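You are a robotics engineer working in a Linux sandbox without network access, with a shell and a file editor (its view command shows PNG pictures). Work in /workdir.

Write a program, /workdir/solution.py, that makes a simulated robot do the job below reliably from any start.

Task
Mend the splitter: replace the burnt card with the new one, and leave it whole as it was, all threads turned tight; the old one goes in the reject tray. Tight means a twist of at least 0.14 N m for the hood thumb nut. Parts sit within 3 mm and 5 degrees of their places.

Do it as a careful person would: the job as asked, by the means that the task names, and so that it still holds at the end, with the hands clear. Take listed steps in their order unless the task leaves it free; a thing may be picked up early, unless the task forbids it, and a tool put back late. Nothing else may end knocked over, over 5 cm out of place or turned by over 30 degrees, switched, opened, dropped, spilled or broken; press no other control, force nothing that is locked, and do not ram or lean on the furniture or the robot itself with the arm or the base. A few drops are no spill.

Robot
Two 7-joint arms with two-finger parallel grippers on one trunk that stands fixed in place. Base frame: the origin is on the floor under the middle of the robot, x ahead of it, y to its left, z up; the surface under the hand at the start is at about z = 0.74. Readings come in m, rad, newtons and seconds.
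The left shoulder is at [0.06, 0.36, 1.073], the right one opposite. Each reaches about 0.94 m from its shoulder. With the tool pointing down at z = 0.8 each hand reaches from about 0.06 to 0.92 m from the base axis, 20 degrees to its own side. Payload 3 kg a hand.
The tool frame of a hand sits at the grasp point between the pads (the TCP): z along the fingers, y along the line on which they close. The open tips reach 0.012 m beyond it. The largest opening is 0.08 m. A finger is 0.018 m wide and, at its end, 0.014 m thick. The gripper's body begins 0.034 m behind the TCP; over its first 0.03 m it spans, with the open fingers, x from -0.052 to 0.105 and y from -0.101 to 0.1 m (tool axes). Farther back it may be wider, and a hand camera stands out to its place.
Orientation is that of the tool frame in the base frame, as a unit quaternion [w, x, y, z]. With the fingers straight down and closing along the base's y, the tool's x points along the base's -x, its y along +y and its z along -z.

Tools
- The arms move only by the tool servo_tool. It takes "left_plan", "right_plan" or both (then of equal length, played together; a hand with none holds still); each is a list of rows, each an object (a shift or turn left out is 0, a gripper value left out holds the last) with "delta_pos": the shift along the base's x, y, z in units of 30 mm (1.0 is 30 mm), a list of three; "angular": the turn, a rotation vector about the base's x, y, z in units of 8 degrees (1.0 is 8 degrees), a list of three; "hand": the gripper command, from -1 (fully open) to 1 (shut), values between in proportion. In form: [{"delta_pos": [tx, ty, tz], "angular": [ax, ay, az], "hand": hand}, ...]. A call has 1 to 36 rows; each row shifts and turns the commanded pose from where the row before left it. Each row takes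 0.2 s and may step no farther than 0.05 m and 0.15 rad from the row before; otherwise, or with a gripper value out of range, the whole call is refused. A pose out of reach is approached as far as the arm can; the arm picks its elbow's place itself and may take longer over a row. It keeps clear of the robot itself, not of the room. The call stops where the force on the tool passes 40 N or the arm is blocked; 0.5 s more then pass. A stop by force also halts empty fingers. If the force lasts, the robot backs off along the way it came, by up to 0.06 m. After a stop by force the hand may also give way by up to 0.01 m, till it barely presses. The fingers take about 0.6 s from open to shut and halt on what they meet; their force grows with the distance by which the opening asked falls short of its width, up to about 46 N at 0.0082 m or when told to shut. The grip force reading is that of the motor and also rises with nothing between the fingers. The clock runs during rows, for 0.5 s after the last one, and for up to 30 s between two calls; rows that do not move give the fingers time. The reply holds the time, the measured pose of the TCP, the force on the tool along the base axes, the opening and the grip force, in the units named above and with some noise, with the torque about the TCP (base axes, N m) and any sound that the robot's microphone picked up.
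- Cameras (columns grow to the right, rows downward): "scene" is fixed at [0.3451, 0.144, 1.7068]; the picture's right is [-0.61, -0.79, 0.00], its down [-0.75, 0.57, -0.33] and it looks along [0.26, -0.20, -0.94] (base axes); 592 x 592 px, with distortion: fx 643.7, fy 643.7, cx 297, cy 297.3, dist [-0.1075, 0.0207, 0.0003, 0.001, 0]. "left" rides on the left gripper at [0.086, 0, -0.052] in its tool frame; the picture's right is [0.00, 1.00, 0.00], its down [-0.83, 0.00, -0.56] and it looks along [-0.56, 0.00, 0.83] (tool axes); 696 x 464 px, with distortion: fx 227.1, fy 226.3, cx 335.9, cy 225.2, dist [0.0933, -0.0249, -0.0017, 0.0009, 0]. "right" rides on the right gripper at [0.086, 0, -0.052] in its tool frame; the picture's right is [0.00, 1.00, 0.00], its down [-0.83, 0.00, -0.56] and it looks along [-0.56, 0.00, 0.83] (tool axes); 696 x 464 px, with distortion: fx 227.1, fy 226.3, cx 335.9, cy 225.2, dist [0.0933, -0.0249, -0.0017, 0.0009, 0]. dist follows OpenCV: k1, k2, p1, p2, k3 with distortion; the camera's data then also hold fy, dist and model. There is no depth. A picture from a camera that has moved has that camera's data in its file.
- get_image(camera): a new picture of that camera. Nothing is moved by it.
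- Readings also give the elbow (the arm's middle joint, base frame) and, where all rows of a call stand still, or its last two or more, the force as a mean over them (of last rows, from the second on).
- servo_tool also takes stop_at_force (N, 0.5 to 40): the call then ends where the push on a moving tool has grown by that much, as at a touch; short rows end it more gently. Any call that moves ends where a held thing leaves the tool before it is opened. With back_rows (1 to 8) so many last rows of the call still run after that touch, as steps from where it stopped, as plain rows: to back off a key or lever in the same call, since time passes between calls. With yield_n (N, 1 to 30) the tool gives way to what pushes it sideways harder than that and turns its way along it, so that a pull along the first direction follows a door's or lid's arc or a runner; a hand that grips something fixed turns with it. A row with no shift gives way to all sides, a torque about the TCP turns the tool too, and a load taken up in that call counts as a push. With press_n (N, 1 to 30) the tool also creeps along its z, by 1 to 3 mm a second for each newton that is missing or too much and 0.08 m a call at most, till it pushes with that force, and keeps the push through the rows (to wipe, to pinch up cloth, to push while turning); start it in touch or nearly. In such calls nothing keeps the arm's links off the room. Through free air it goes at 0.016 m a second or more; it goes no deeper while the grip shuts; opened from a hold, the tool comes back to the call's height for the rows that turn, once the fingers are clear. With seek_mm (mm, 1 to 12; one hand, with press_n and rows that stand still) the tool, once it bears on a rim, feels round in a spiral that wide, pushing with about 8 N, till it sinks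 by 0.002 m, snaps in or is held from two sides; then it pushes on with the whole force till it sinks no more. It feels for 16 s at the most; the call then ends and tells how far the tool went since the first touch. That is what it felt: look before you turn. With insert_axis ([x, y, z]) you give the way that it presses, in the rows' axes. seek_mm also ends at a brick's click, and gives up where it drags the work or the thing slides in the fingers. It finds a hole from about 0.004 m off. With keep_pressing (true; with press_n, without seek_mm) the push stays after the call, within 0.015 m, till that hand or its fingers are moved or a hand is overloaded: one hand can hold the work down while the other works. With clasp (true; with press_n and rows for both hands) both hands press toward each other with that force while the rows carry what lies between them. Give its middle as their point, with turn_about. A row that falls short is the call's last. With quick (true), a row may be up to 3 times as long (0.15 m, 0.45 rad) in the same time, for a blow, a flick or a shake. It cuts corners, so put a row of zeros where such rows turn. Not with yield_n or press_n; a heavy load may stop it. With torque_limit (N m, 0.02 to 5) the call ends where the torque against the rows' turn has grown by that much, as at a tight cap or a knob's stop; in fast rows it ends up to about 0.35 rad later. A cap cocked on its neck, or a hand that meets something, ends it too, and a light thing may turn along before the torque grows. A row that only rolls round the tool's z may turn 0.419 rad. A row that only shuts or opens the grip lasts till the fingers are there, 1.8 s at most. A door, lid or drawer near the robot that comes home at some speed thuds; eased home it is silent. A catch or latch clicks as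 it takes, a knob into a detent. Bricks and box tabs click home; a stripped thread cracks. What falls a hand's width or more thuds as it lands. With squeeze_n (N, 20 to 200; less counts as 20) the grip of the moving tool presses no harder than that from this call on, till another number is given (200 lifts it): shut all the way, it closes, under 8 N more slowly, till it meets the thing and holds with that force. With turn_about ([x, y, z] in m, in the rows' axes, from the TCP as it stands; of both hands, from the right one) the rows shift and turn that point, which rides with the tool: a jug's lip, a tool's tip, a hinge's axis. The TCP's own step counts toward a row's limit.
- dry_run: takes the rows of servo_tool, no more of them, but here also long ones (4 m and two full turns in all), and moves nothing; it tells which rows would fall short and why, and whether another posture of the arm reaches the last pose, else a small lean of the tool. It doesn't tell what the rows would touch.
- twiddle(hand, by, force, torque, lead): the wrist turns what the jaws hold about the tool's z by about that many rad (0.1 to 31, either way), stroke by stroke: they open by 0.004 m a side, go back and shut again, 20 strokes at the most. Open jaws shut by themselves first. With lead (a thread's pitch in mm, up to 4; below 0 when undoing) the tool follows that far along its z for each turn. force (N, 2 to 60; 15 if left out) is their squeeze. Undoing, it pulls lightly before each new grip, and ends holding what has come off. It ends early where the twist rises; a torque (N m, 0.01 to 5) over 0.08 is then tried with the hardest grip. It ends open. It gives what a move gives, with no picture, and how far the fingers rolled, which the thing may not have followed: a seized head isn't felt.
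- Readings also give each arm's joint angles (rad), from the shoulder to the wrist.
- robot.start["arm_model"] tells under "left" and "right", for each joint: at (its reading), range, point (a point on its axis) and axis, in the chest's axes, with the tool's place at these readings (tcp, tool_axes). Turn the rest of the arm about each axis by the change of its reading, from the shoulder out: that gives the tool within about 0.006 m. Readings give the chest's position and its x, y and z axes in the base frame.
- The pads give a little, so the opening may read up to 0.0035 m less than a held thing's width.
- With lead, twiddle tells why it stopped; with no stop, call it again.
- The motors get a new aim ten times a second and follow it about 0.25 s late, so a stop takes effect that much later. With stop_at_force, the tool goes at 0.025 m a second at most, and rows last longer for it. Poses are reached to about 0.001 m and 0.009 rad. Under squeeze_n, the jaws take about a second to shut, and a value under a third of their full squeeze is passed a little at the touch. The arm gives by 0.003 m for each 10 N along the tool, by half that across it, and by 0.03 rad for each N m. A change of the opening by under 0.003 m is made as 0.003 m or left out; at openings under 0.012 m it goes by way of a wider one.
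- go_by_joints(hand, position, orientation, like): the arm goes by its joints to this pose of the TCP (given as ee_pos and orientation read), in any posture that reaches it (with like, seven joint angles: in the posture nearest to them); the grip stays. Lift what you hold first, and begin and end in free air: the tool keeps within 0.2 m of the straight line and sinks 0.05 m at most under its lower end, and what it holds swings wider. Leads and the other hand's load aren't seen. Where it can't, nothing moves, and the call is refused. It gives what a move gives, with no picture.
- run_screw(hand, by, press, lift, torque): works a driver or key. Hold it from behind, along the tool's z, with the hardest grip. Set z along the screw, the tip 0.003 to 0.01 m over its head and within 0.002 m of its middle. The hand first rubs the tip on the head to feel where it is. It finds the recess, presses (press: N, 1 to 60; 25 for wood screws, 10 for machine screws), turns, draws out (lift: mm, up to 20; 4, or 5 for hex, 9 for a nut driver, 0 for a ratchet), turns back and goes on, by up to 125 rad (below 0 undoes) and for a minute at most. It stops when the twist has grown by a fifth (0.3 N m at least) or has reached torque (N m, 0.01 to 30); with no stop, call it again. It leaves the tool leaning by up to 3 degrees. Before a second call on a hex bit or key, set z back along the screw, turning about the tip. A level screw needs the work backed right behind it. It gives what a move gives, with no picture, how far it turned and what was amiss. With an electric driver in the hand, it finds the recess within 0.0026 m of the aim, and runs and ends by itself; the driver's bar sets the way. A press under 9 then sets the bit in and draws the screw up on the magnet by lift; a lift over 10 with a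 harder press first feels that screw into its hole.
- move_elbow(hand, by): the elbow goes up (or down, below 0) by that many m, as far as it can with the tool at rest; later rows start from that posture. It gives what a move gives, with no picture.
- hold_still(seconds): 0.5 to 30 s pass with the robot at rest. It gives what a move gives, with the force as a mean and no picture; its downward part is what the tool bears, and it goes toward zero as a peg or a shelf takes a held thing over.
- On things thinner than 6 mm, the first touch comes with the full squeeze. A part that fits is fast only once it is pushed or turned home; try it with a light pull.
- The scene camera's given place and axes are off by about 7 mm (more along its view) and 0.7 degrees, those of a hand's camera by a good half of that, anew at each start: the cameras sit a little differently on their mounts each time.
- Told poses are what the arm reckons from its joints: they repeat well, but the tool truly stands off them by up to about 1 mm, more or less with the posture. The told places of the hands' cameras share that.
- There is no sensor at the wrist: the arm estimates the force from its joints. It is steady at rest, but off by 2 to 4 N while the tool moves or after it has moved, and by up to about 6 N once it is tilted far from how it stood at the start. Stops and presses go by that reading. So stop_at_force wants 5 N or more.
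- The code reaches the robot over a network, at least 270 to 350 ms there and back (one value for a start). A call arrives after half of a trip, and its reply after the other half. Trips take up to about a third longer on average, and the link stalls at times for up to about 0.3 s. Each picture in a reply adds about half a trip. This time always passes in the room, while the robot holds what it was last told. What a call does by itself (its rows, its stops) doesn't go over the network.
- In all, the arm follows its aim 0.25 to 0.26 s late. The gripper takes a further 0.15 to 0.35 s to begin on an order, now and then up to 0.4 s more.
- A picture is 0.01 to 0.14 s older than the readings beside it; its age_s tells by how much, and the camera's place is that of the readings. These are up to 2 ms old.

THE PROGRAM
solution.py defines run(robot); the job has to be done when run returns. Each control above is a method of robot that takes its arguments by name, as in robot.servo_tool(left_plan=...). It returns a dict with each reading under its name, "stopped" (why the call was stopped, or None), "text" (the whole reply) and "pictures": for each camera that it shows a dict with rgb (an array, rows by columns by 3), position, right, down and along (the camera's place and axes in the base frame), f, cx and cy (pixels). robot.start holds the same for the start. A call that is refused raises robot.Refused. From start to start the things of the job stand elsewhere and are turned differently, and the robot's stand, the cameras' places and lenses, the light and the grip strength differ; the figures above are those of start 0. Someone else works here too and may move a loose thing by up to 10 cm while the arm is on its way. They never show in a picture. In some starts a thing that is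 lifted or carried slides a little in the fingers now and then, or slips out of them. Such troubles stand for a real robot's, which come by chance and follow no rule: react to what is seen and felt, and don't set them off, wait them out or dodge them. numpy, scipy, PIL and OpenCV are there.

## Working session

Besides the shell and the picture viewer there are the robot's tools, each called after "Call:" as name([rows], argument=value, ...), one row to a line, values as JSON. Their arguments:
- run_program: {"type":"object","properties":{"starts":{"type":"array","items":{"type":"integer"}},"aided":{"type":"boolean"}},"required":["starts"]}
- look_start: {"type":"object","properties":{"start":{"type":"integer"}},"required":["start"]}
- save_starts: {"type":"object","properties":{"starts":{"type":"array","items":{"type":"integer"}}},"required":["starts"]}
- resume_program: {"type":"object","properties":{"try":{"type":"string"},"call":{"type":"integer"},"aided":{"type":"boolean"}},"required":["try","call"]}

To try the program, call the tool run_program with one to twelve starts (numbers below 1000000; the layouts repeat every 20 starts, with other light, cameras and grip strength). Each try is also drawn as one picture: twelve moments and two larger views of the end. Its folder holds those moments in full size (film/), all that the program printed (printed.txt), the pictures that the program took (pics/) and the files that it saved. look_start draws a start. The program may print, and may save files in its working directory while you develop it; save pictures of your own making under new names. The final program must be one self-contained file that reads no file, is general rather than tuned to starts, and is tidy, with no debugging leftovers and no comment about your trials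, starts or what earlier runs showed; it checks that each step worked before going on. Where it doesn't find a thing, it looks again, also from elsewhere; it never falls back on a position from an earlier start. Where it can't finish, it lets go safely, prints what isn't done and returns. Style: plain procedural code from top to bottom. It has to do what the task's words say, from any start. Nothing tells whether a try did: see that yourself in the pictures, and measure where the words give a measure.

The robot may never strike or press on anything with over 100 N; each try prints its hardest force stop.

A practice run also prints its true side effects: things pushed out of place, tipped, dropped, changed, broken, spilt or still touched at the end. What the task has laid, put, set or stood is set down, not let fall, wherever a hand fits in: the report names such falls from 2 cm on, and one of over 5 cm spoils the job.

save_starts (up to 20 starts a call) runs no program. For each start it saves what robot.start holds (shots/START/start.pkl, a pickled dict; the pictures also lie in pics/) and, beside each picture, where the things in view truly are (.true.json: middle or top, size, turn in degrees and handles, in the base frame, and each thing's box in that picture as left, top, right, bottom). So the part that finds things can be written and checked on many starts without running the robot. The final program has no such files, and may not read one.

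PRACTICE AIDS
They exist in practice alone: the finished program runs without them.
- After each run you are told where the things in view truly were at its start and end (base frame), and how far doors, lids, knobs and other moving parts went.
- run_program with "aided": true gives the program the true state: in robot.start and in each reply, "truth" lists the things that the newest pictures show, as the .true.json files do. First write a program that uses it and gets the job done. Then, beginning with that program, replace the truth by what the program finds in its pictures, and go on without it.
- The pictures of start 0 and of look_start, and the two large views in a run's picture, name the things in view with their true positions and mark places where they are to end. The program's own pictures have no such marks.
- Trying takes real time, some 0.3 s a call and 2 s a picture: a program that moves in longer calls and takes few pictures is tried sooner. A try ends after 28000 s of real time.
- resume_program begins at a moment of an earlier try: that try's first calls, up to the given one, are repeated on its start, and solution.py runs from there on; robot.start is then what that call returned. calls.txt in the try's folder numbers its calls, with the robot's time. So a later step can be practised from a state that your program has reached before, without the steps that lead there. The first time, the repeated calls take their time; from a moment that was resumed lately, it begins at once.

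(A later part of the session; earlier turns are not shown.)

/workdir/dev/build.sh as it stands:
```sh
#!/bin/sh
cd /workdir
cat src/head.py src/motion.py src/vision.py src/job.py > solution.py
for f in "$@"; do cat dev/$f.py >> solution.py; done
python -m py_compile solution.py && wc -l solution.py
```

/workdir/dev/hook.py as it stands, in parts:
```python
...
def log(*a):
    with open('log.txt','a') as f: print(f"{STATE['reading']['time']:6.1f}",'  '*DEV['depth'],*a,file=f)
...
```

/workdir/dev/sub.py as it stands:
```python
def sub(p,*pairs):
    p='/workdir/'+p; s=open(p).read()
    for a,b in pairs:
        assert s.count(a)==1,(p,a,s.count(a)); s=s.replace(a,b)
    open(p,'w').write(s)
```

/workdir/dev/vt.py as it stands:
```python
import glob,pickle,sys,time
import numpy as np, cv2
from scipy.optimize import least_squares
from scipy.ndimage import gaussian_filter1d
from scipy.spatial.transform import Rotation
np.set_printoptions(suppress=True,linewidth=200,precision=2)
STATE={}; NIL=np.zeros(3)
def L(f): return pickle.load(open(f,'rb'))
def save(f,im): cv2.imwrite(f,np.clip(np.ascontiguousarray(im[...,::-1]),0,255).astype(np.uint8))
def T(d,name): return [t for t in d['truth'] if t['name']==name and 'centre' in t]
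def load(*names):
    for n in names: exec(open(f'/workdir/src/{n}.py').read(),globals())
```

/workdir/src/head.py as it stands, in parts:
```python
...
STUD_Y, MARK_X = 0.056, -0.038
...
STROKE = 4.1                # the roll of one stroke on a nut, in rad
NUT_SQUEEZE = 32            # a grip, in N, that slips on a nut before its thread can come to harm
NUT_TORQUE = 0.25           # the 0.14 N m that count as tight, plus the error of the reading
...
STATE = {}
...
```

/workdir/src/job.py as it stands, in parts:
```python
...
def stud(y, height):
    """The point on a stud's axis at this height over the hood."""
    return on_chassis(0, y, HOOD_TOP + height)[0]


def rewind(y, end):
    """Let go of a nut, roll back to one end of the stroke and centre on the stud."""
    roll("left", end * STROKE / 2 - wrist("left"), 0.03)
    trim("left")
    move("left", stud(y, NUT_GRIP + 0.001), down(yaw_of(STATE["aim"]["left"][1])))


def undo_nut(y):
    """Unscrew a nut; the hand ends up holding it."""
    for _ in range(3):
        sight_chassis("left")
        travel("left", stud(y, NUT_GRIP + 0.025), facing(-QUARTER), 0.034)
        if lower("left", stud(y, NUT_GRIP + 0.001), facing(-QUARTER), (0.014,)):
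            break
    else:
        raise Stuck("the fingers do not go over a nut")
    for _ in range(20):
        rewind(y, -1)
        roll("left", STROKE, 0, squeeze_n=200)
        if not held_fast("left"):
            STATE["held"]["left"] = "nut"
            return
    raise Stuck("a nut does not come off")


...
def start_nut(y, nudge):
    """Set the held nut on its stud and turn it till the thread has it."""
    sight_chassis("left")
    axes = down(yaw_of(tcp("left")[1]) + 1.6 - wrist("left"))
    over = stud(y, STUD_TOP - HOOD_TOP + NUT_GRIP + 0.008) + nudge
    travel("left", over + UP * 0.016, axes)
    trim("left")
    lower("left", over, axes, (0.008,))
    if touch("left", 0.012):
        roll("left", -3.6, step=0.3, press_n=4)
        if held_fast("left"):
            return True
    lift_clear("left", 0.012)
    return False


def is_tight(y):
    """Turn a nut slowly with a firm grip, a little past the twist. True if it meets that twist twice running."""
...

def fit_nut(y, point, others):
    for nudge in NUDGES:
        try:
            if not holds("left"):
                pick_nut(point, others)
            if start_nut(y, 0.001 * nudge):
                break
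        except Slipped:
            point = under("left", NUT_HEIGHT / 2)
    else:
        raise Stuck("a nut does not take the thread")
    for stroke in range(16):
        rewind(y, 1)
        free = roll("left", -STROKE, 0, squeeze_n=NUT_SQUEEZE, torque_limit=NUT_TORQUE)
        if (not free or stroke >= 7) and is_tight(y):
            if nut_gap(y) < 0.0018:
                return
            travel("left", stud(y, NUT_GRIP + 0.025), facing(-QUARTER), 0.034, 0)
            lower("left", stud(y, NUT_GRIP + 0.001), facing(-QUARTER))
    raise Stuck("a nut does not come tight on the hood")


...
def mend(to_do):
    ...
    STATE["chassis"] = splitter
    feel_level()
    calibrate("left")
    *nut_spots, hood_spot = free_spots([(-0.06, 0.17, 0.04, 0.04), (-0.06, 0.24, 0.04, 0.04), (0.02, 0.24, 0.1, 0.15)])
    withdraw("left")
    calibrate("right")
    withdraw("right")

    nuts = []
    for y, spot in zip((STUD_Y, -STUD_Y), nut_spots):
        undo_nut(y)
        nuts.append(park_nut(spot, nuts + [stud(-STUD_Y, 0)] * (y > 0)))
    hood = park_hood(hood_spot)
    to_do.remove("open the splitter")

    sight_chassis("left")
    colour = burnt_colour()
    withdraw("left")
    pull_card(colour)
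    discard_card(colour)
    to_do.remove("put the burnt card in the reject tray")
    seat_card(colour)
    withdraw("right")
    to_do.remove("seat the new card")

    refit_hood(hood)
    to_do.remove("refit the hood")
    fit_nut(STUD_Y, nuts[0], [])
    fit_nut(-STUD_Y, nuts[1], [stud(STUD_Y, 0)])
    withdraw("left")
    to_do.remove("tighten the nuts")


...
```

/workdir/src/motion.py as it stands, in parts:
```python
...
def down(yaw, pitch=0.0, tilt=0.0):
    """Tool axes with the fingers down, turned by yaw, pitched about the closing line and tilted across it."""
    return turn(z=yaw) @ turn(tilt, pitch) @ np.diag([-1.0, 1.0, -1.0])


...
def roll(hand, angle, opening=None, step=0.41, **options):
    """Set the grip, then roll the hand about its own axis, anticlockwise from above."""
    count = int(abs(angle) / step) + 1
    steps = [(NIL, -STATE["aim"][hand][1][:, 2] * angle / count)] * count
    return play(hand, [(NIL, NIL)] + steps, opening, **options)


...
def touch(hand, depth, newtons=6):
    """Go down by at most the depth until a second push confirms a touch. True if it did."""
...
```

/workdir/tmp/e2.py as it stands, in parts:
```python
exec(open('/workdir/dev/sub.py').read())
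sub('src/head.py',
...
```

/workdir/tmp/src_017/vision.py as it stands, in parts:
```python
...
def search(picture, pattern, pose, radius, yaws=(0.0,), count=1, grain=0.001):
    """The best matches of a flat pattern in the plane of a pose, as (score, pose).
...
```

```bash
cd /workdir; cat > dev/sumlog.py <<'EOF'
import sys,glob,re
run=sys.argv[1]
for d in sorted(glob.glob(f'/workdir/runs/{run}_start*'),key=lambda d:int(d.split('start')[-1])):
    L=open(d+'/log.txt').read().split('\n')
    c=lambda s:sum(s in l for l in L)
    print(d.split('/')[-1],{k:c('> '+k+' ') for k in 'survey pick_nut start_nut pick_hood lower_hood pick_spare push_card'.split()},'tight',''.join(l.split('-> ')[1][0] for l in L if '= is_tight' in l),'gap',[l.split('-> ')[1].split()[0] for l in L if '= nut_gap' in l],'seek',c('seek_mm'),'elbow',c('ELBOW'))
    for l in L:
        if 'SLIPPED' in l or 'FULL' in l or 'thud' in l or 'crack' in l or 'out of reach' in l or 'blocked' in l or ('lower ' in l and '-> False' in l): print('    ',re.sub(r'\s+',' ',l).replace('; the commanded pose is now the measured one','')[:330])
EOF
python dev/sumlog.py 021; grep -h "press_n': \(28\|30\)" runs/021_*/log.txt | cut -c1-210 | sed 's/w=.*{/{/; s/  */ /g'
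```

```text
021_start1 {'survey': 1, 'pick_nut': 2, 'start_nut': 2, 'pick_hood': 3, 'lower_hood': 1, 'pick_spare': 1, 'push_card': 1} tight TT gap ['0.0005', '0.0007'] seek 0 elbow 0
      368.3 SLIPPED l p=[685.6 361. 906.6]r[ 0.3 -0.5 -90.3] F=[0.0, 1.3, -1.2] Mz=-0.01 w=0.0458 g=0.0 ['heard: thud', 'stopped in row 7 (left hand): the held thing left the tool'] call 179
021_start4 {'survey': 1, 'pick_nut': 2, 'start_nut': 2, 'pick_hood': 2, 'lower_hood': 1, 'pick_spare': 1, 'push_card': 1} tight FFTFFT gap ['0.0007', '0.0007'] seek 0 elbow 0
021_start17 {'survey': 2, 'pick_nut': 2, 'start_nut': 2, 'pick_hood': 2, 'lower_hood': 1, 'pick_spare': 1, 'push_card': 1} tight FFTFT gap ['0.0003', '0.0004'] seek 0 elbow 0
021_start23 {'survey': 1, 'pick_nut': 2, 'start_nut': 3, 'pick_hood': 2, 'lower_hood': 1, 'pick_spare': 1, 'push_card': 1} tight TT gap ['0.0002', '0.0003'] seek 0 elbow 0
021_start27 {'survey': 1, 'pick_nut': 2, 'start_nut': 2, 'pick_hood': 2, 'lower_hood': 1, 'pick_spare': 1, 'push_card': 1} tight TT gap ['0.0005', '0.0004'] seek 0 elbow 0
      544.5 SLIPPED l p=[605.3 289.4 789. ]r[ 0.1 -0. -90.1] F=[0.8, 2.1, 1.1] Mz=-0.04 w=0.0 g=31.6 [] call 290
021_start28 {'survey': 1, 'pick_nut': 2, 'start_nut': 2, 'pick_hood': 2, 'lower_hood': 1, 'pick_spare': 1, 'push_card': 1} tight FTT gap ['0.0007', '0.0006'] seek 0 elbow 0
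021_start29 {'survey': 1, 'pick_nut': 2, 'start_nut': 2, 'pick_hood': 2, 'lower_hood': 1, 'pick_spare': 1, 'push_card': 1} tight TT gap ['0.0004', '0.0006'] seek 0 elbow 0
021_start30 {'survey': 1, 'pick_nut': 2, 'start_nut': 2, 'pick_hood': 2, 'lower_hood': 1, 'pick_spare': 1, 'push_card': 1} tight FFTFFFT gap ['0.0004', '0.0006'] seek 0 elbow 0
021_start31 {'survey': 1, 'pick_nut': 2, 'start_nut': 2, 'pick_hood': 2, 'lower_hood': 1, 'pick_spare': 1, 'push_card': 1} tight TFT gap ['0.0004', '0.0006'] seek 0 elbow 0
      503.5 = lower left -> False l p=[635.9 359.4 815.2]r[ 0.4 -0.5 -90.3] F=[1.6, -0.2, 2.3] Mz=0.07 w=0.0797 g=0.1
021_start36 {'survey': 1, 'pick_nut': 2, 'start_nut': 3, 'pick_hood': 2, 'lower_hood': 1, 'pick_spare': 1, 'push_card': 1} tight TT gap ['0.0002', '0.0005'] seek 0 elbow 0
021_start38 {'survey': 1, 'pick_nut': 2, 'start_nut': 2, 'pick_hood': 2, 'lower_hood': 1, 'pick_spare': 1, 'push_card': 1} tight TT gap ['0.0010', '0.0006'] seek 0 elbow 0
021_start45 {'survey': 2, 'pick_nut': 2, 'start_nut': 2, 'pick_hood': 2, 'lower_hood': 1, 'pick_spare': 1, 'push_card': 1} tight FFTFT gap ['0.0004', '0.0006'] seek 0 elbow 0
 504.0 EV r p=[663.4 120.7 837.5]r[ 0.1 0.2 -1.3] F=[-11.1, -10.2, 29.4] Mz=0.01 {'press_n': 30} ['heard: snap']
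 476.7 EV r p=[663.2 71.1 837.5]r[ 0. -0.5 -0.1] F=[-9.5, -9.4, 29.4] Mz=0.12 {'press_n': 30} ['heard: snap']
 477.6 EV r p=[613.2 119.9 837.9]r[ 0.3 -0.3 -0.5] F=[-13.7, -10.1, 31.5] Mz=0.17 {'press_n': 30} ['heard: snap']
 473.2 EV r p=[662.8 120.7 837.3]r[-0.3 -0.8 -0.2] F=[-11.3, -8.6, 30.5] Mz=0.2 {'press_n': 30} ['heard: snap']
 468.7 EV r p=[613. 120.7 838.7]r[ 0.2 -0.2 0. ] F=[-10.7, -8.8, 30.3] Mz=-0.03 {'press_n': 30} ['heard: snap']
 479.8 EV r p=[614.5 119.7 839.2]r[ 0.5 -0.2 -0.2] F=[-9.4, -6.6, 30.4] Mz=0.08 {'press_n': 30} ['heard: snap']
 482.0 EV r p=[615.5 119.9 838.3]r[ 0.1 -0.5 0.2] F=[-11.5, -6.3, 28.6] Mz=0.02 {'press_n': 30} ['heard: snap']
 477.9 EV r p=[613. 120.1 838.6]r[ 0.1 -0.5 -0.5] F=[-8.6, -7.3, 29.6] Mz=-0.03 {'press_n': 30} ['heard: snap']
 471.9 EV r p=[613.8 121.7 838.4]r[ 0.1 -0.1 -0.5] F=[-8.7, -7.1, 29.1] Mz=-0.06 {'press_n': 30} ['heard: snap']
 471.8 EV r p=[614.7 120.5 837.5]r[ 0.2 -0.2 -0.5] F=[-10.9, -6.9, 29.3] Mz=0.19 {'press_n': 30} ['heard: snap']
 478.0 EV r p=[614.3 120.8 837.4]r[ 0.5 -0.5 -0.1] F=[-7.3, -7.5, 29.5] Mz=0.0 {'press_n': 30} ['heard: snap']
 491.8 EV r p=[613.9 70.2 838.2]r[ 0.2 -0.2 0.1] F=[-10.9, -9.4, 29.7] Mz=0.04 {'press_n': 30} ['heard: snap']
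```

```bash
cd /workdir; sed -n '/> fit_nut -0/,$p' runs/021_start45/log.txt | cut -c1-215 | sed 's/  */ /g' | tail -32
```

```text
 744.8 pic 39 call 372 left [0.2461, 0.2681, 1.325] nut[616, 70, 900]y-158t3(in l [-0.8 0.2 6.4])
 744.8 = locate left the chassis -> [614.8 69.8 795.2]r[ 0. 0. -0.] 
 750.5 = lower left -> True l p=[614.5 13.8 874.8]r[ 0.1 0. 17.9] F=[-0.4, -0.3, 0.6] Mz=-0.2 w=0.019 g=47.8
 754.4 = touch left 0.0120 -> True l p=[614.5 14.1 864.7]r[ 0.2 -0.1 17.9] F=[-0.2, 0.0, 1.9] Mz=-0.17 w=0.019 g=47.9
 758.2 EV l p=[615. 14.5 864.2]r[ -0.5 -0.2 171.3] F=[1.2, 0.4, 3.8] Mz=0.09 w=0.019 g=48.3 {'press_n': 4} []
 759.8 = held_fast left -> True l p=[615. 14.5 864.2]r[ -0.5 -0.3 171.3] F=[0.3, 0.6, 2.2] Mz=0.1 w=0.019 g=48.2
 759.8 < start_nut -> True l p=[615. 14.5 864.2]r[ -0.5 -0.3 171.3] F=[0.3, 0.6, 2.2] Mz=0.1 w=0.019 g=48.2
 768.9 EV l p=[615.4 13.9 861.3]r[ 0.2 0. 144.7] F=[1.6, 1.7, 0.5] Mz=-0.14 w=0.019 g=27.7 {'squeeze_n': 32, 'torque_limit': 0.25} []
 777.7 EV l p=[615.3 13.8 861. ]r[ 0. 0. 142.9] F=[1.8, 1.2, 0.5] Mz=-0.02 w=0.0192 g=28.1 {'squeeze_n': 32, 'torque_limit': 0.25} []
 786.0 EV l p=[614.7 14.1 861.5]r[ -0.2 -0.3 142.5] F=[-0.8, -0.1, 1.4] Mz=-0.03 w=0.019 g=27.3 {'squeeze_n': 32, 'torque_limit': 0.25} []
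 795.8 EV l p=[614.8 14. 861.2]r[ -0.2 -0.3 142.7] F=[-1.0, 2.3, -1.3] Mz=-0.2 w=0.019 g=28.0 {'squeeze_n': 32, 'torque_limit': 0.25} []
 805.2 EV l p=[614.4 14.5 861.1]r[ 0.6 -0.2 142.2] F=[-1.8, 1.9, 1.7] Mz=-0.33 w=0.0187 g=27.7 {'squeeze_n': 32, 'torque_limit': 0.25} []
 815.0 EV l p=[614.7 14.4 861.5]r[ -0.2 -0.2 143.1] F=[-0.7, 0.2, 0.1] Mz=-0.16 w=0.019 g=28.2 {'squeeze_n': 32, 'torque_limit': 0.25} []
 824.6 EV l p=[615. 14.2 861.3]r[ -0.2 -0.2 143.2] F=[0.7, -0.7, -2.3] Mz=-0.16 w=0.019 g=28.0 {'squeeze_n': 32, 'torque_limit': 0.25} []
 831.5 EV l p=[614.7 14.2 861.6]r[ 0. -0.3 17.9] F=[-0.9, 0.5, 0.3] Mz=-0.04 w=0.019 g=27.3 {'squeeze_n': 32, 'torque_limit': 0.25} ['stopped in row 1 (left hand): the torque grew by the amount asked; the comma
 836.0 = grip left -> None l p=[614.9 14.1 861.3]r[ 0.2 0.1 -19. ] F=[-0.7, -0.6, 1.7] Mz=-0.02 w=0.0187 g=47.8
 840.9 EV l p=[614.7 13.9 861.1]r[ 0.1 0. -70.5] F=[-0.5, 1.0, 0.8] Mz=-0.2 w=0.0187 g=48.1 {'torque_limit': 0.25} []
 840.9 = is_tight -0.0560 -> False l p=[614.7 13.9 861.1]r[ 0.1 0. -70.5] F=[-0.5, 1.0, 0.8] Mz=-0.2 w=0.0187 g=48.1
 847.2 EV l p=[614.4 14.2 861.7]r[ 0. -0.1 -12.4] F=[-1.2, 1.6, 0.7] Mz=-0.09 w=0.0187 g=27.8 {'squeeze_n': 32, 'torque_limit': 0.25} ['stopped in row 4 (left hand): the torque grew by the amount asked; the c
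 851.3 = grip left -> None l p=[614.5 14.2 861.9]r[ -0.1 -0.1 -21.6] F=[-1.9, 0.2, 2.1] Mz=-0.28 w=0.0187 g=48.2
 853.1 EV l p=[614.5 14.2 861.9]r[ -0.1 -0.1 -27.2] F=[0.3, 0.0, 0.5] Mz=-0.17 w=0.0187 g=47.9 {'torque_limit': 0.25} ['stopped in row 4 (left hand): the torque grew by the amount asked; the commanded pose is n
 856.3 = grip left 0.0300 -> None l p=[614.5 14.2 861.9]r[ -0.1 -0.1 -35.4] F=[-0.3, 0.4, 0.6] Mz=-0.19 w=0.0297 g=0.2
 857.8 = grip left -> None l p=[614.5 14.2 861.9]r[ -0.2 0. -35.4] F=[-0.3, 0.6, 1.1] Mz=-0.22 w=0.0187 g=47.9
 859.6 EV l p=[614.6 14.3 861.9]r[ -0.2 0. -41.1] F=[-0.3, 0.2, 0.9] Mz=-0.13 w=0.0187 g=48.3 {'torque_limit': 0.25} ['stopped in row 5 (left hand): the torque grew by the amount asked; the commanded pose is 
 862.8 = grip left 0.0300 -> None l p=[614.6 14.3 861.9]r[ -0.2 0. -49.9] F=[0.1, -0.3, 1.6] Mz=-0.1 w=0.0297 g=0.1
 862.8 = is_tight -0.0560 -> True l p=[614.6 14.3 861.9]r[ -0.2 0. -49.9] F=[0.1, -0.3, 1.6] Mz=-0.1 w=0.0297 g=0.1
 866.0 = grip left 0.0040 -> None l p=[614.8 13.9 878.1]r[ -0.2 0. -49.9] F=[0.8, 0.1, 0.3] Mz=-0.06 w=0.0035 g=0.0
 870.7 = touch left 0.0120 -> True l p=[615.2 14.3 870.3]r[ -0.2 0. -49.9] F=[0.0, -0.3, 0.7] Mz=0.19 w=0.0035 g=0.1
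 872.2 = nut_gap -0.0560 -> 0.0006 l p=[614.8 14.1 881.8]r[ -0.2 0. -49.9] F=[0.5, -1.3, 0.0] Mz=-0.32 w=0.0035 g=0.0
 872.2 < fit_nut -> None l p=[614.8 14.1 881.8]r[ -0.2 0. -49.9] F=[0.5, -1.3, 0.0] Mz=-0.32 w=0.0035 g=0.0
 876.6 END calls 429
 876.6 pic 40 call 430 scene nut[615, 14, 852]y26t0
```

```bash
cd /workdir; cat > dev/chs.py <<'EOF'
import sys,glob,re
for d in sorted(glob.glob(f'/workdir/runs/{sys.argv[1]}_start*'),key=lambda d:int(d.split('start')[-1])):
    out=[];last=None;step=''
    for l in open(d+'/log.txt'):
        m=re.search(r'> (undo_nut|park_hood|pull_card|push_card|refit_hood|start_nut)',l)
        if m: step=m.group(1)[:4]
        m=re.search(r'locate left the chassis.*-> \[ *([-\d.]+) +([-\d.]+) +[\d.]+ *\]r\[ *\S+ +\S+ +([-\d.]+) *\]',l)
        if m:
            v=[float(x) for x in m.groups()]
            if last is None: last=v
            out.append(f"{step}({v[0]-last[0]:.1f},{v[1]-last[1]:.1f},{v[2]-last[2]:.1f})")
    print(d.split('start')[-1],*out)
EOF
python dev/chs.py 021; for s in 23 36; do grep -A7 "> start_nut" runs/021_start$s/log.txt | cut -c1-200 | sed 's/  */ /g' | grep -v "^--" | head -17; done
```

```text
1 undo(0.0,0.0,0.0) undo(-0.3,0.5,-0.3) park(-0.6,-0.2,-1.0) refi(-0.4,-0.3,-1.1) star(-0.5,-0.2,-1.1) star(-0.7,0.2,-1.1)
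4 undo(0.0,0.0,0.0) undo(0.3,0.2,-0.1) park(0.6,0.3,-0.1) refi(0.7,0.1,-0.1) star(0.7,0.0,-0.1) star(0.9,0.0,-0.2)
17 undo(0.0,0.0,0.0) undo(-0.3,-0.4,0.0) park(0.0,-0.7,0.0) refi(0.1,-0.5,0.1) star(-0.1,-0.6,0.1) star(-0.5,-0.9,0.3)
23 undo(0.0,0.0,0.0) undo(-0.4,0.3,-0.4) park(-0.1,0.1,-0.4) refi(0.0,0.3,-0.4) star(0.0,0.3,-0.4) star(-0.7,0.3,-0.0) star(-0.6,0.0,0.2)
27 undo(0.0,0.0,0.0) undo(0.0,0.4,-0.2) park(0.2,0.1,-0.2) refi(0.3,0.3,-0.2) star(0.4,0.3,-0.2) star(0.4,0.3,-0.2)
28 undo(0.0,0.0,0.0) undo(-0.8,0.4,0.0) park(-0.9,0.3,0.0) refi(-0.6,0.6,0.0) star(-0.9,0.5,-0.1) star(-1.5,0.8,0.3)
29 undo(0.0,0.0,0.0) undo(0.1,0.0,-0.2) park(0.1,-0.4,-0.1) refi(0.3,-0.3,-0.1) star(0.1,-0.4,-0.2) star(0.6,-0.8,-0.1)
30 undo(0.0,0.0,0.0) undo(0.4,0.3,-0.1) park(0.7,0.2,-0.0) refi(0.9,0.1,0.1) star(0.8,0.1,-0.0) star(1.1,-0.2,-0.0)
31 undo(0.0,0.0,0.0) undo(0.0,0.2,-0.2) park(0.2,0.0,-0.2) refi(0.3,0.0,-0.2) star(0.2,0.0,-0.2) star(-0.1,-0.2,-0.3)
36 undo(0.0,0.0,0.0) undo(-0.3,0.6,-0.3) park(-0.1,0.2,-0.5) refi(-0.2,0.6,-0.5) star(-0.2,0.5,-0.5) star(0.1,0.7,-0.5) star(0.0,1.2,-0.2)
38 undo(0.0,0.0,0.0) undo(0.2,0.4,-0.1) park(0.1,0.0,-0.6) refi(0.4,0.2,-0.6) star(0.4,0.3,-0.6) star(0.2,0.5,-0.6)
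45 undo(0.0,0.0,0.0) undo(-0.1,0.1,-0.1) park(0.0,0.0,-0.1) refi(0.1,0.3,-0.1) star(0.3,0.1,-0.1) star(0.0,-0.1,-0.1)
 549.7 > start_nut 0.0560 [0. 0. 0.] call 290
 556.6 pic 36 call 294 left [0.2281, 0.262, 1.3349] nut[614, 119, 900]y-170t0(in l [0.7 0.1 6.3])
 556.6 = locate left the chassis -> [614.7 119.3 795.1]r[-0. -0. -0.4] 
 562.4 = lower left -> True l p=[614.3 175.2 874.6]r[ 0.2 0.2 27.7] F=[-0.3, 0.4, 0.5] Mz=-0.12 w=0.0187 g=46.8
 565.8 = touch left 0.0120 -> False l p=[615.6 176.7 864.7]r[ 0.1 0.1 27.7] F=[-0.3, 3.9, 4.6] Mz=-0.13 w=0.0187 g=47.2
 567.3 < start_nut -> False l p=[614.3 174.9 874. ]r[ 0.1 0.2 27.7] F=[-0.1, 1.2, 0.7] Mz=-0.09 w=0.0187 g=46.9
 567.3 > start_nut 0.0560 [0. 0. 0.] call 301
 571.0 pic 37 call 305 left [0.2292, 0.2639, 1.3361] card[614, 87, 819]y-90t0 nut[614, 119, 900]y-170t1(in l [1.1 0.5 6.7])
 571.0 = locate left the chassis -> [614. 119.3 795.1]r[-0. -0. -0.] 
 576.8 = lower left -> True l p=[613.8 175. 874.4]r[ 0. 0.1 26.9] F=[-0.4, 1.0, 2.7] Mz=-0.08 w=0.0187 g=46.8
 580.8 = touch left 0.0120 -> True l p=[614.1 176.3 864.7]r[ 0. 0.1 26.9] F=[0.5, 0.1, 1.8] Mz=-0.03 w=0.0187 g=47.5
 584.5 EV l p=[612.9 176.1 864.1]r[ 0.4 -0.4 -179.3] F=[-2.2, 3.8, 4.6] Mz=-0.15 w=0.0187 g=47.1 {'press_n': 4} []
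 586.1 = held_fast left -> True l p=[612.9 176.1 864.1]r[ 0.4 -0.4 -179.4] F=[0.7, 1.0, 1.3] Mz=-0.08 w=0.0187 g=46.6
 586.1 < start_nut -> True l p=[612.9 176.1 864.1]r[ 0.4 -0.4 -179.4] F=[0.7, 1.0, 1.3] Mz=-0.08 w=0.0187 g=46.6
 701.4 > start_nut -0.0560 [0. 0. 0.] call 366
 708.3 pic 39 call 370 left [0.2377, 0.287, 1.3369] nut[612, 118, 900]y-164t0(in l [1.6 0.1 6.6])
 708.3 = locate left the chassis -> [614.1 119. 795.1]r[-0. -0. 0.2] 
 543.1 > start_nut 0.0560 [0. 0. 0.] call 290
 549.7 pic 36 call 294 left [0.235, 0.2811, 1.3368] nut[616, 121, 900]y-160t3(in l [-0.6 0.2 7.2])
 549.7 = locate left the chassis -> [615.1 121.3 795.6]r[ 0. 0. -0.4] 
 555.1 = lower left -> True l p=[615.7 177.5 874.9]r[-0.1 -0.2 24.1] F=[1.1, 0.6, 0.9] Mz=-0.02 w=0.0192 g=42.0
 557.3 = touch left 0.0120 -> False l p=[615.5 176.8 864.9]r[ 0. -0.2 24.1] F=[-0.2, -2.6, 3.9] Mz=0.05 w=0.0188 g=41.7
 558.8 < start_nut -> False l p=[615.4 177.3 875. ]r[ 0. -0.2 24.2] F=[1.2, -0.6, -0.2] Mz=-0.16 w=0.0188 g=42.2
 558.8 > start_nut 0.0560 [0. 0. 0.] call 300
 562.5 pic 37 call 304 left [0.2361, 0.2811, 1.337] nut[616, 122, 901]y-157t0(in l [-0.4 0.5 6.8])
 562.5 = locate left the chassis -> [615.4 121.5 795.6]r[ 0. 0. -0.4] 
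 567.6 = lower left -> True l p=[615.6 177.3 875.6]r[ 0.1 0.3 24.4] F=[1.7, -1.0, -0.2] Mz=0.08 w=0.0188 g=42.4
 571.4 = touch left 0.0120 -> True l p=[615.5 177.1 865. ]r[ 0.1 0.3 24.2] F=[0.8, 0.2, 0.7] Mz=0.07 w=0.0188 g=41.8
 575.1 EV l p=[615.3 177.2 864.3]r[ -0.4 0. 177.8] F=[0.4, -2.3, 2.7] Mz=0.02 w=0.0188 g=41.8 {'press_n': 4} []
 576.7 = held_fast left -> True l p=[615.3 177.2 864.3]r[ -0.5 0.2 177.7] F=[1.7, -0.7, 0.3] Mz=-0.01 w=0.0188 g=42.3
 576.7 < start_nut -> True l p=[615.3 177.2 864.3]r[ -0.5 0.2 177.7] F=[1.7, -0.7, 0.3] Mz=-0.01 w=0.0188 g=42.3
 690.3 > start_nut -0.0560 [0. 0. 0.] call 365
 697.1 pic 39 call 369 left [0.2411, 0.2939, 1.337] nut[616, 122, 901]y-158t0(in l [-0.6 0.2 6.2])
 697.1 = locate left the chassis -> [615.3 122. 795.6]r[ 0. 0. -0.1] 
```

```bash
cd /workdir; grep -B6 -A4 SLIPPED runs/021_start27/log.txt | cut -c1-200 | sed 's/  */ /g'; echo; grep -B4 -A5 "lower left -> False" runs/021_start31/log.txt | cut -c1-200 | sed 's/  */ /g'; echo; grep -A4 SLIPPED runs/021_start1/log.txt | cut -c1-200 | sed 's/  */ /g'; echo; grep -B3 -A6 "> survey" runs/021_start17/log.txt | tail -11 | cut -c1-200 | sed 's/  */ /g'
```

```text
 525.5 > pick_nut [605. 289.5 755.5] [] call 278
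 529.1 pic 35 call 281 left [0.221, 0.318, 1.354]
 529.1 = locate left a nut 0.0360 -> [605.5 289.3 761.7]r[-0. 0. -0.] 
 535.6 = lower left -> True l p=[604.8 289. 781.5]r[ 0.1 -0. -90.1] F=[1.4, 2.0, 3.7] Mz=-0.06 w=0.0363 g=0.0
 540.4 = touch left 0.0300 -> True l p=[604.9 289.3 762.7]r[ 0.1 0.1 -90.1] F=[1.3, 0.8, 1.7] Mz=-0.06 w=0.0363 g=0.0
 543.0 = grip left -> None l p=[605.2 289.6 763.7]r[ 0.1 -0. -90.1] F=[0.9, 0.3, 2.6] Mz=-0.09 w=0.0 g=32.2
 544.5 SLIPPED l p=[605.3 289.4 789. ]r[ 0.1 -0. -90.1] F=[0.8, 2.1, 1.1] Mz=-0.04 w=0.0 g=31.6 [] call 290
 549.0 pic 36 call 294 left [0.221, 0.318, 1.3541] nut[706, 288, 756]y89t0
 552.5 pic 37 call 297 left [0.2862, 0.3109, 1.3039]
 552.5 = locate left a nut 0.0360 -> [705.7 287.7 762.1]r[ 0. -0. -0.] 
 560.5 = lower left -> True l p=[705.6 287.3 782.8]r[ -0. 0.3 -90.2] F=[0.7, 2.0, 0.7] Mz=-0.03 w=0.036 g=0.1

 497.1 pic 32 call 260 left [0.234, 0.344, 1.349] pot[1020, 510, 789]y90t0
 497.1 = fit_hood 0.0200 -> 1.00:[635.2 359.7 802.7]r[-0.4 0.1 -0.3] 
 497.1 = locate left the hood 0.0800 -> [635.2 359.7 802.7]r[-0.4 0.1 -0.3] 
 503.5 EV l p=[635.9 359.4 815.2]r[ 0.4 -0.5 -90.3] F=[1.6, -0.2, 2.3] Mz=0.07 w=0.0797 g=0.1 {'stop_at_force': 12} ["stopped in row 4 (left hand): the force on the tool changed by as much as w
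 503.5 = lower left -> False l p=[635.9 359.4 815.2]r[ 0.4 -0.5 -90.3] F=[1.6, -0.2, 2.3] Mz=0.07 w=0.0797 g=0.1
 507.9 pic 33 call 268 left [0.2329, 0.348, 1.35] hood[692, 381, 777]y-95t0
 507.9 = fit_hood 0.0200 -> None 
 507.9 = fit_hood 0.1300 -> 1.00:[691.9 379.7 803.8]r[-0. 0.1 -5. ] 
 512.2 pic 34 call 271 left [0.271, 0.35, 1.3222] mug[970, 640, 787]y130t0
 512.2 = fit_hood 0.0200 -> 1.00:[691.9 379.4 802.9]r[-0.3 0.1 -5.1] 

 368.3 SLIPPED l p=[685.6 361. 906.6]r[ 0.3 -0.5 -90.3] F=[0.0, 1.3, -1.2] Mz=-0.01 w=0.0458 g=0.0 ['heard: thud', 'stopped in row 7 (left hand): the held thing left the tool; the commanded pose
 368.3 > pick_hood [685.6 361. 802.8]r[-0. 0. -0.3] call 179
 371.1 pic 20 call 182 left [0.2669, 0.385, 1.3239] hood[681, 343, 777]y-90t0 card[665, 147, 819]y-91t0 card[664, 87, 819]y-91t0 BURNT[664, 117, 819]y-91t0
 371.1 = fit_hood 0.0200 -> 1.00:[680.9 342.6 800.3]r[-1.2 0.3 -0.2] 
 371.1 = locate left the hood 0.0800 -> [680.9 342.6 800.3]r[-1.2 0.3 -0.2] 

--
 396.6 < pull_card -> None r p=[664.2 70.6 906.2]r[0. 0.2 0. ] F=[0.4, -0.5, -1.5] Mz=-0.17 w=0.0007 g=53.1
 396.6 > discard_card green call 200
 399.9 pic 22 call 203 right [0.3099, -0.3642, 1.2831] BURNT[696, -152, 887]y-90t0(in r [-0.8 -3.4 18.9]) notebook[1000, -420, 746]y-98t0
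 399.9 > survey right . [ 665.4 -149.4 761.5]r[-0. 0. 0.3] call 203
 403.5 pic 23 call 206 right [0.226, -0.3622, 1.3539] BURNT[626, -153, 985]y-90t0(in r [-0.1 -3.6 18.9])
 403.5 < survey -> [ 600.4 -162.7 761.5]r[-0. 0. 0.3] 
 406.9 pic 24 call 209 right [0.269, -0.3751, 1.3239] BURNT[630, -166, 888]y-90t0(in r [-0.2 -3.9 18.4])
 406.9 = locate right the reject tray -> [ 601.4 -162.7 761.5]r[-0. 0. 0.3] 
 417.6 = touch right 0.0400 -> True r p=[ 606.5 -163. 792.2]r[-17.9 -17.8 88.8] F=[0.3, -1.0, 1.5] Mz=0.0 w=0.0007 g=53.0
 418.8 pic 25 call 215 right [0.309, -0.383, 1.2831] BURNT[617, -164, 776]y0t23(in r [ 1. -3.4 19. ])
```

```bash
cd /workdir; python - <<'EOF'
exec(open('dev/vt.py').read())
seen={}
for f in sorted(glob.glob('runs/021_start28/snap_*.pkl')):
    d=L(f)
    for t in d['truth'] or []:
        k=t['name']
        if k not in seen or (k=='burnt card' and t.get('tilt') not in seen[k]):
            seen.setdefault(k,[]).append(t.get('tilt')); print(f[-7:-4],{a:b for a,b in t.items() if a not in('box',)})
EOF
grep -n "pic " runs/021_start28/log.txt | sed -n '19,31p' | cut -c1-70
```

```text
001 {'name': 'card hood', 'centre': [0.615, 0.12, 0.821], 'size': [0.136, 0.056, 0.052], 'yaw': -90.0, 'tilt': 0, 'foot_top_z': [0.795, 0.847]}
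001 {'name': 'card', 'centre': [0.58, -0.043, 0.777], 'size': [0.007, 0.044, 0.043], 'yaw': -90.0, 'tilt': 0, 'foot_top_z': [0.756, 0.799]}
001 {'name': 'hood thumb nut', 'centre': [0.615, 0.176, 0.852], 'size': [0.02, 0.02, 0.011], 'yaw': -90.0, 'tilt': 0, 'foot_top_z': [0.847, 0.858]}
001 {'name': 'reject tray', 'top': [0.655, -0.135, 0.755], 'size': [0.102, 0.077], 'yaw': -90.0}
001 {'name': 'splitter chassis', 'centre': [0.613, 0.12, 0.802], 'size': [0.18, 0.114, 0.102], 'yaw': -90.0, 'tilt': 0, 'foot_top_z': [0.751, 0.853]}
001 {'name': 'repair board', 'centre': [0.625, 0.12, 0.751], 'size': [0.66, 0.21, 0.023], 'yaw': -90.0, 'tilt': 0, 'foot_top_z': [0.74, 0.763]}
001 {'name': 'splitter leaflet', 'centre': [0.863, 0.182, 0.873], 'size': [0.42, 0.193, 0.265], 'yaw': -95.0, 'tilt': 0, 'foot_top_z': [0.74, 1.005]}
019 {'name': 'burnt card', 'centre': [0.614, 0.118, 0.819], 'size': [0.007, 0.044, 0.043], 'yaw': -90.0, 'tilt': 0, 'foot_top_z': [0.797, 0.84]}
022 {'name': 'notebook', 'centre': [0.95, -0.37, 0.746], 'size': [0.155, 0.21, 0.013], 'yaw': -98.0, 'tilt': 0, 'foot_top_z': [0.74, 0.753]}
024 {'name': 'burnt card', 'centre': [0.671, -0.135, 0.776], 'size': [0.007, 0.044, 0.043], 'yaw': 0.0, 'tilt': 23, 'foot_top_z': [0.755, 0.797]}
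025 {'name': 'burnt card', 'centre': [0.659, -0.135, 0.759], 'size': [0.007, 0.044, 0.043], 'yaw': -180.0, 'tilt': 90, 'foot_top_z': [0.755, 0.762]}
032 {'name': 'pen pot', 'centre': [1.02, 0.51, 0.789], 'size': [0.08, 0.08, 0.098], 'yaw': 90.0, 'tilt': 0, 'foot_top_z': [0.74, 0.838]}
95: 366.3  pic 19 call 185 left [0.2391, 0.288, 1.337] hood[634, 360, 
98: 371.6    pic 20 call 188 left [0.252, 0.3169, 1.3341]
104: 379.8    pic 21 call 192 right [0.325, -0.2453, 1.226]
111: 395.7    pic 22 call 203 right [0.2939, -0.3541, 1.301] BURNT[644
112: 398.6    pic 23 call 206 right [0.3102, -0.363, 1.2841] BURNT[687
115: 410.5    pic 24 call 212 right [0.3329, -0.377, 1.2519] BURNT[671
118: 423.2    pic 25 call 219 right [0.321, -0.3609, 1.2701] BURNT[659
120: 425.0    pic 26 call 221 right [0.321, -0.3609, 1.2701]
125: 428.5      pic 27 call 224 right [0.3138, -0.2942, 1.2671]
126: 432.0      pic 28 call 227 right [0.297, -0.305, 1.2909]
132: 449.2      pic 29 call 238 right [0.326, -0.2431, 1.2219] card[61
135: 455.7        pic 30 call 242 left [0.2179, 0.3599, 1.3588] card[6
146: 482.7    pic 31 call 256 left [0.2279, 0.2651, 1.3361] card[615, 
```

```bash
cd /workdir; python - <<'EOF'
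exec(open('dev/vt.py').read())
ims=[]
for n,box in ((19,(200,20,500,260)),(20,(200,20,500,260)),(25,(200,40,500,280)),(30,(190,100,490,340)),(28,(190,60,490,300)),(21,(130,20,580,380))):
    d=L(f'runs/021_start28/snap_{n:03d}.pkl'); x0,y0,x1,y1=box
    ims.append(cv2.resize(d['rgb'][y0:y1,x0:x1],(510,408),interpolation=cv2.INTER_CUBIC))
save('tmp/v1.png',np.vstack([np.hstack(ims[:3]),np.hstack(ims[3:])]))
EOF
```

```text
(no output)
```

View /workdir/tmp/v1.png

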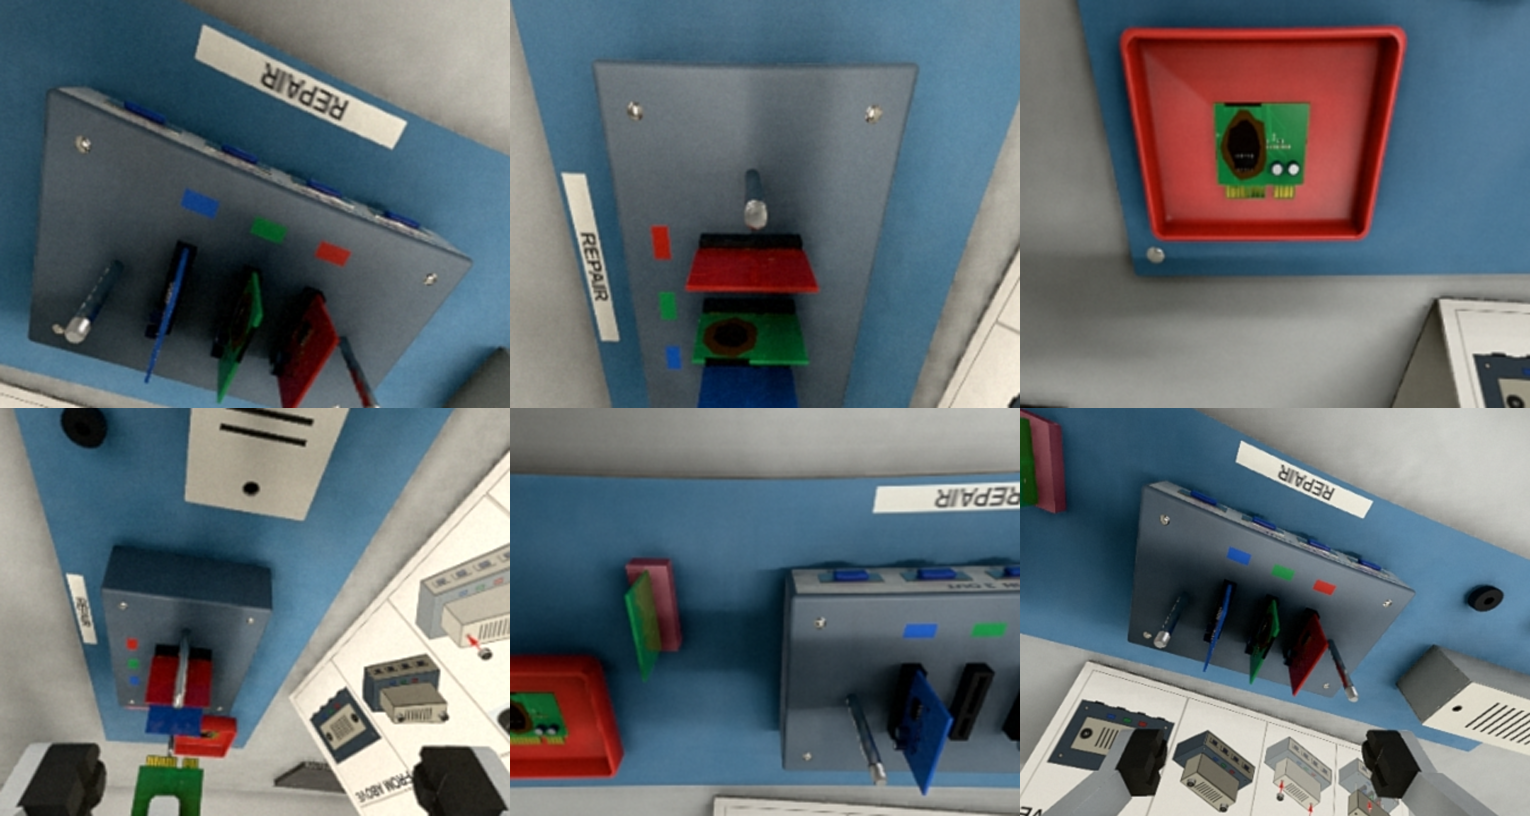

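```bash
cd /workdir; cat > tmp/e3.py <<'EOF'
exec(open('/workdir/dev/sub.py').read())
sub('src/job.py',
('''    """Unscrew a nut; the hand ends up holding it."""''','''    """Unscrew a nut and tell how many strokes that took; the hand ends up holding it."""'''),
('''    for _ in range(20):
        rewind(y, -1)''','''    for stroke in range(20):
        rewind(y, -1)'''),
('''            STATE["held"]["left"] = "nut"
            return
''','''            STATE["held"]["left"] = "nut"
            return stroke + 1
'''),
('''    if touch("left", 0.012):
        roll(''','''    if touch("left", 0.016):
        roll('''),
('''def fit_nut(y, point, others):
''','''def fit_nut(y, point, others, strokes):
    """Screw a nut on by one stroke more than it took to undo; the fingers slip on it once it is down."""
'''),
('''    for stroke in range(16):
        rewind(y, 1)
        free = roll("left", -STROKE, 0, squeeze_n=NUT_SQUEEZE, torque_limit=NUT_TORQUE)
        if (not free or stroke >= 7) and is_tight(y):''','''    for stroke in range(strokes + 8):
        rewind(y, 1)
        roll("left", -STROKE, 0, squeeze_n=NUT_SQUEEZE)
        if stroke >= strokes and is_tight(y):'''),
('''    nuts = []
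    for y, spot in zip((STUD_Y, -STUD_Y), nut_spots):
        undo_nut(y)
''','''    nuts, strokes = [], []
    for y, spot in zip((STUD_Y, -STUD_Y), nut_spots):
        strokes.append(undo_nut(y))
'''),
('nuts[0], [])','nuts[0], [], strokes[0])'),
('nuts[1], [stud(STUD_Y, 0)])','nuts[1], [stud(STUD_Y, 0)], strokes[1])'))
EOF
python tmp/e3.py; dev/build.sh hook; rm -rf runs/017_*/snap_* runs/017_*/pics; df -h /workdir | tail -1
```

```text
1071 solution.py
/dev/vda        252G  2.9G   79G   4% /
```

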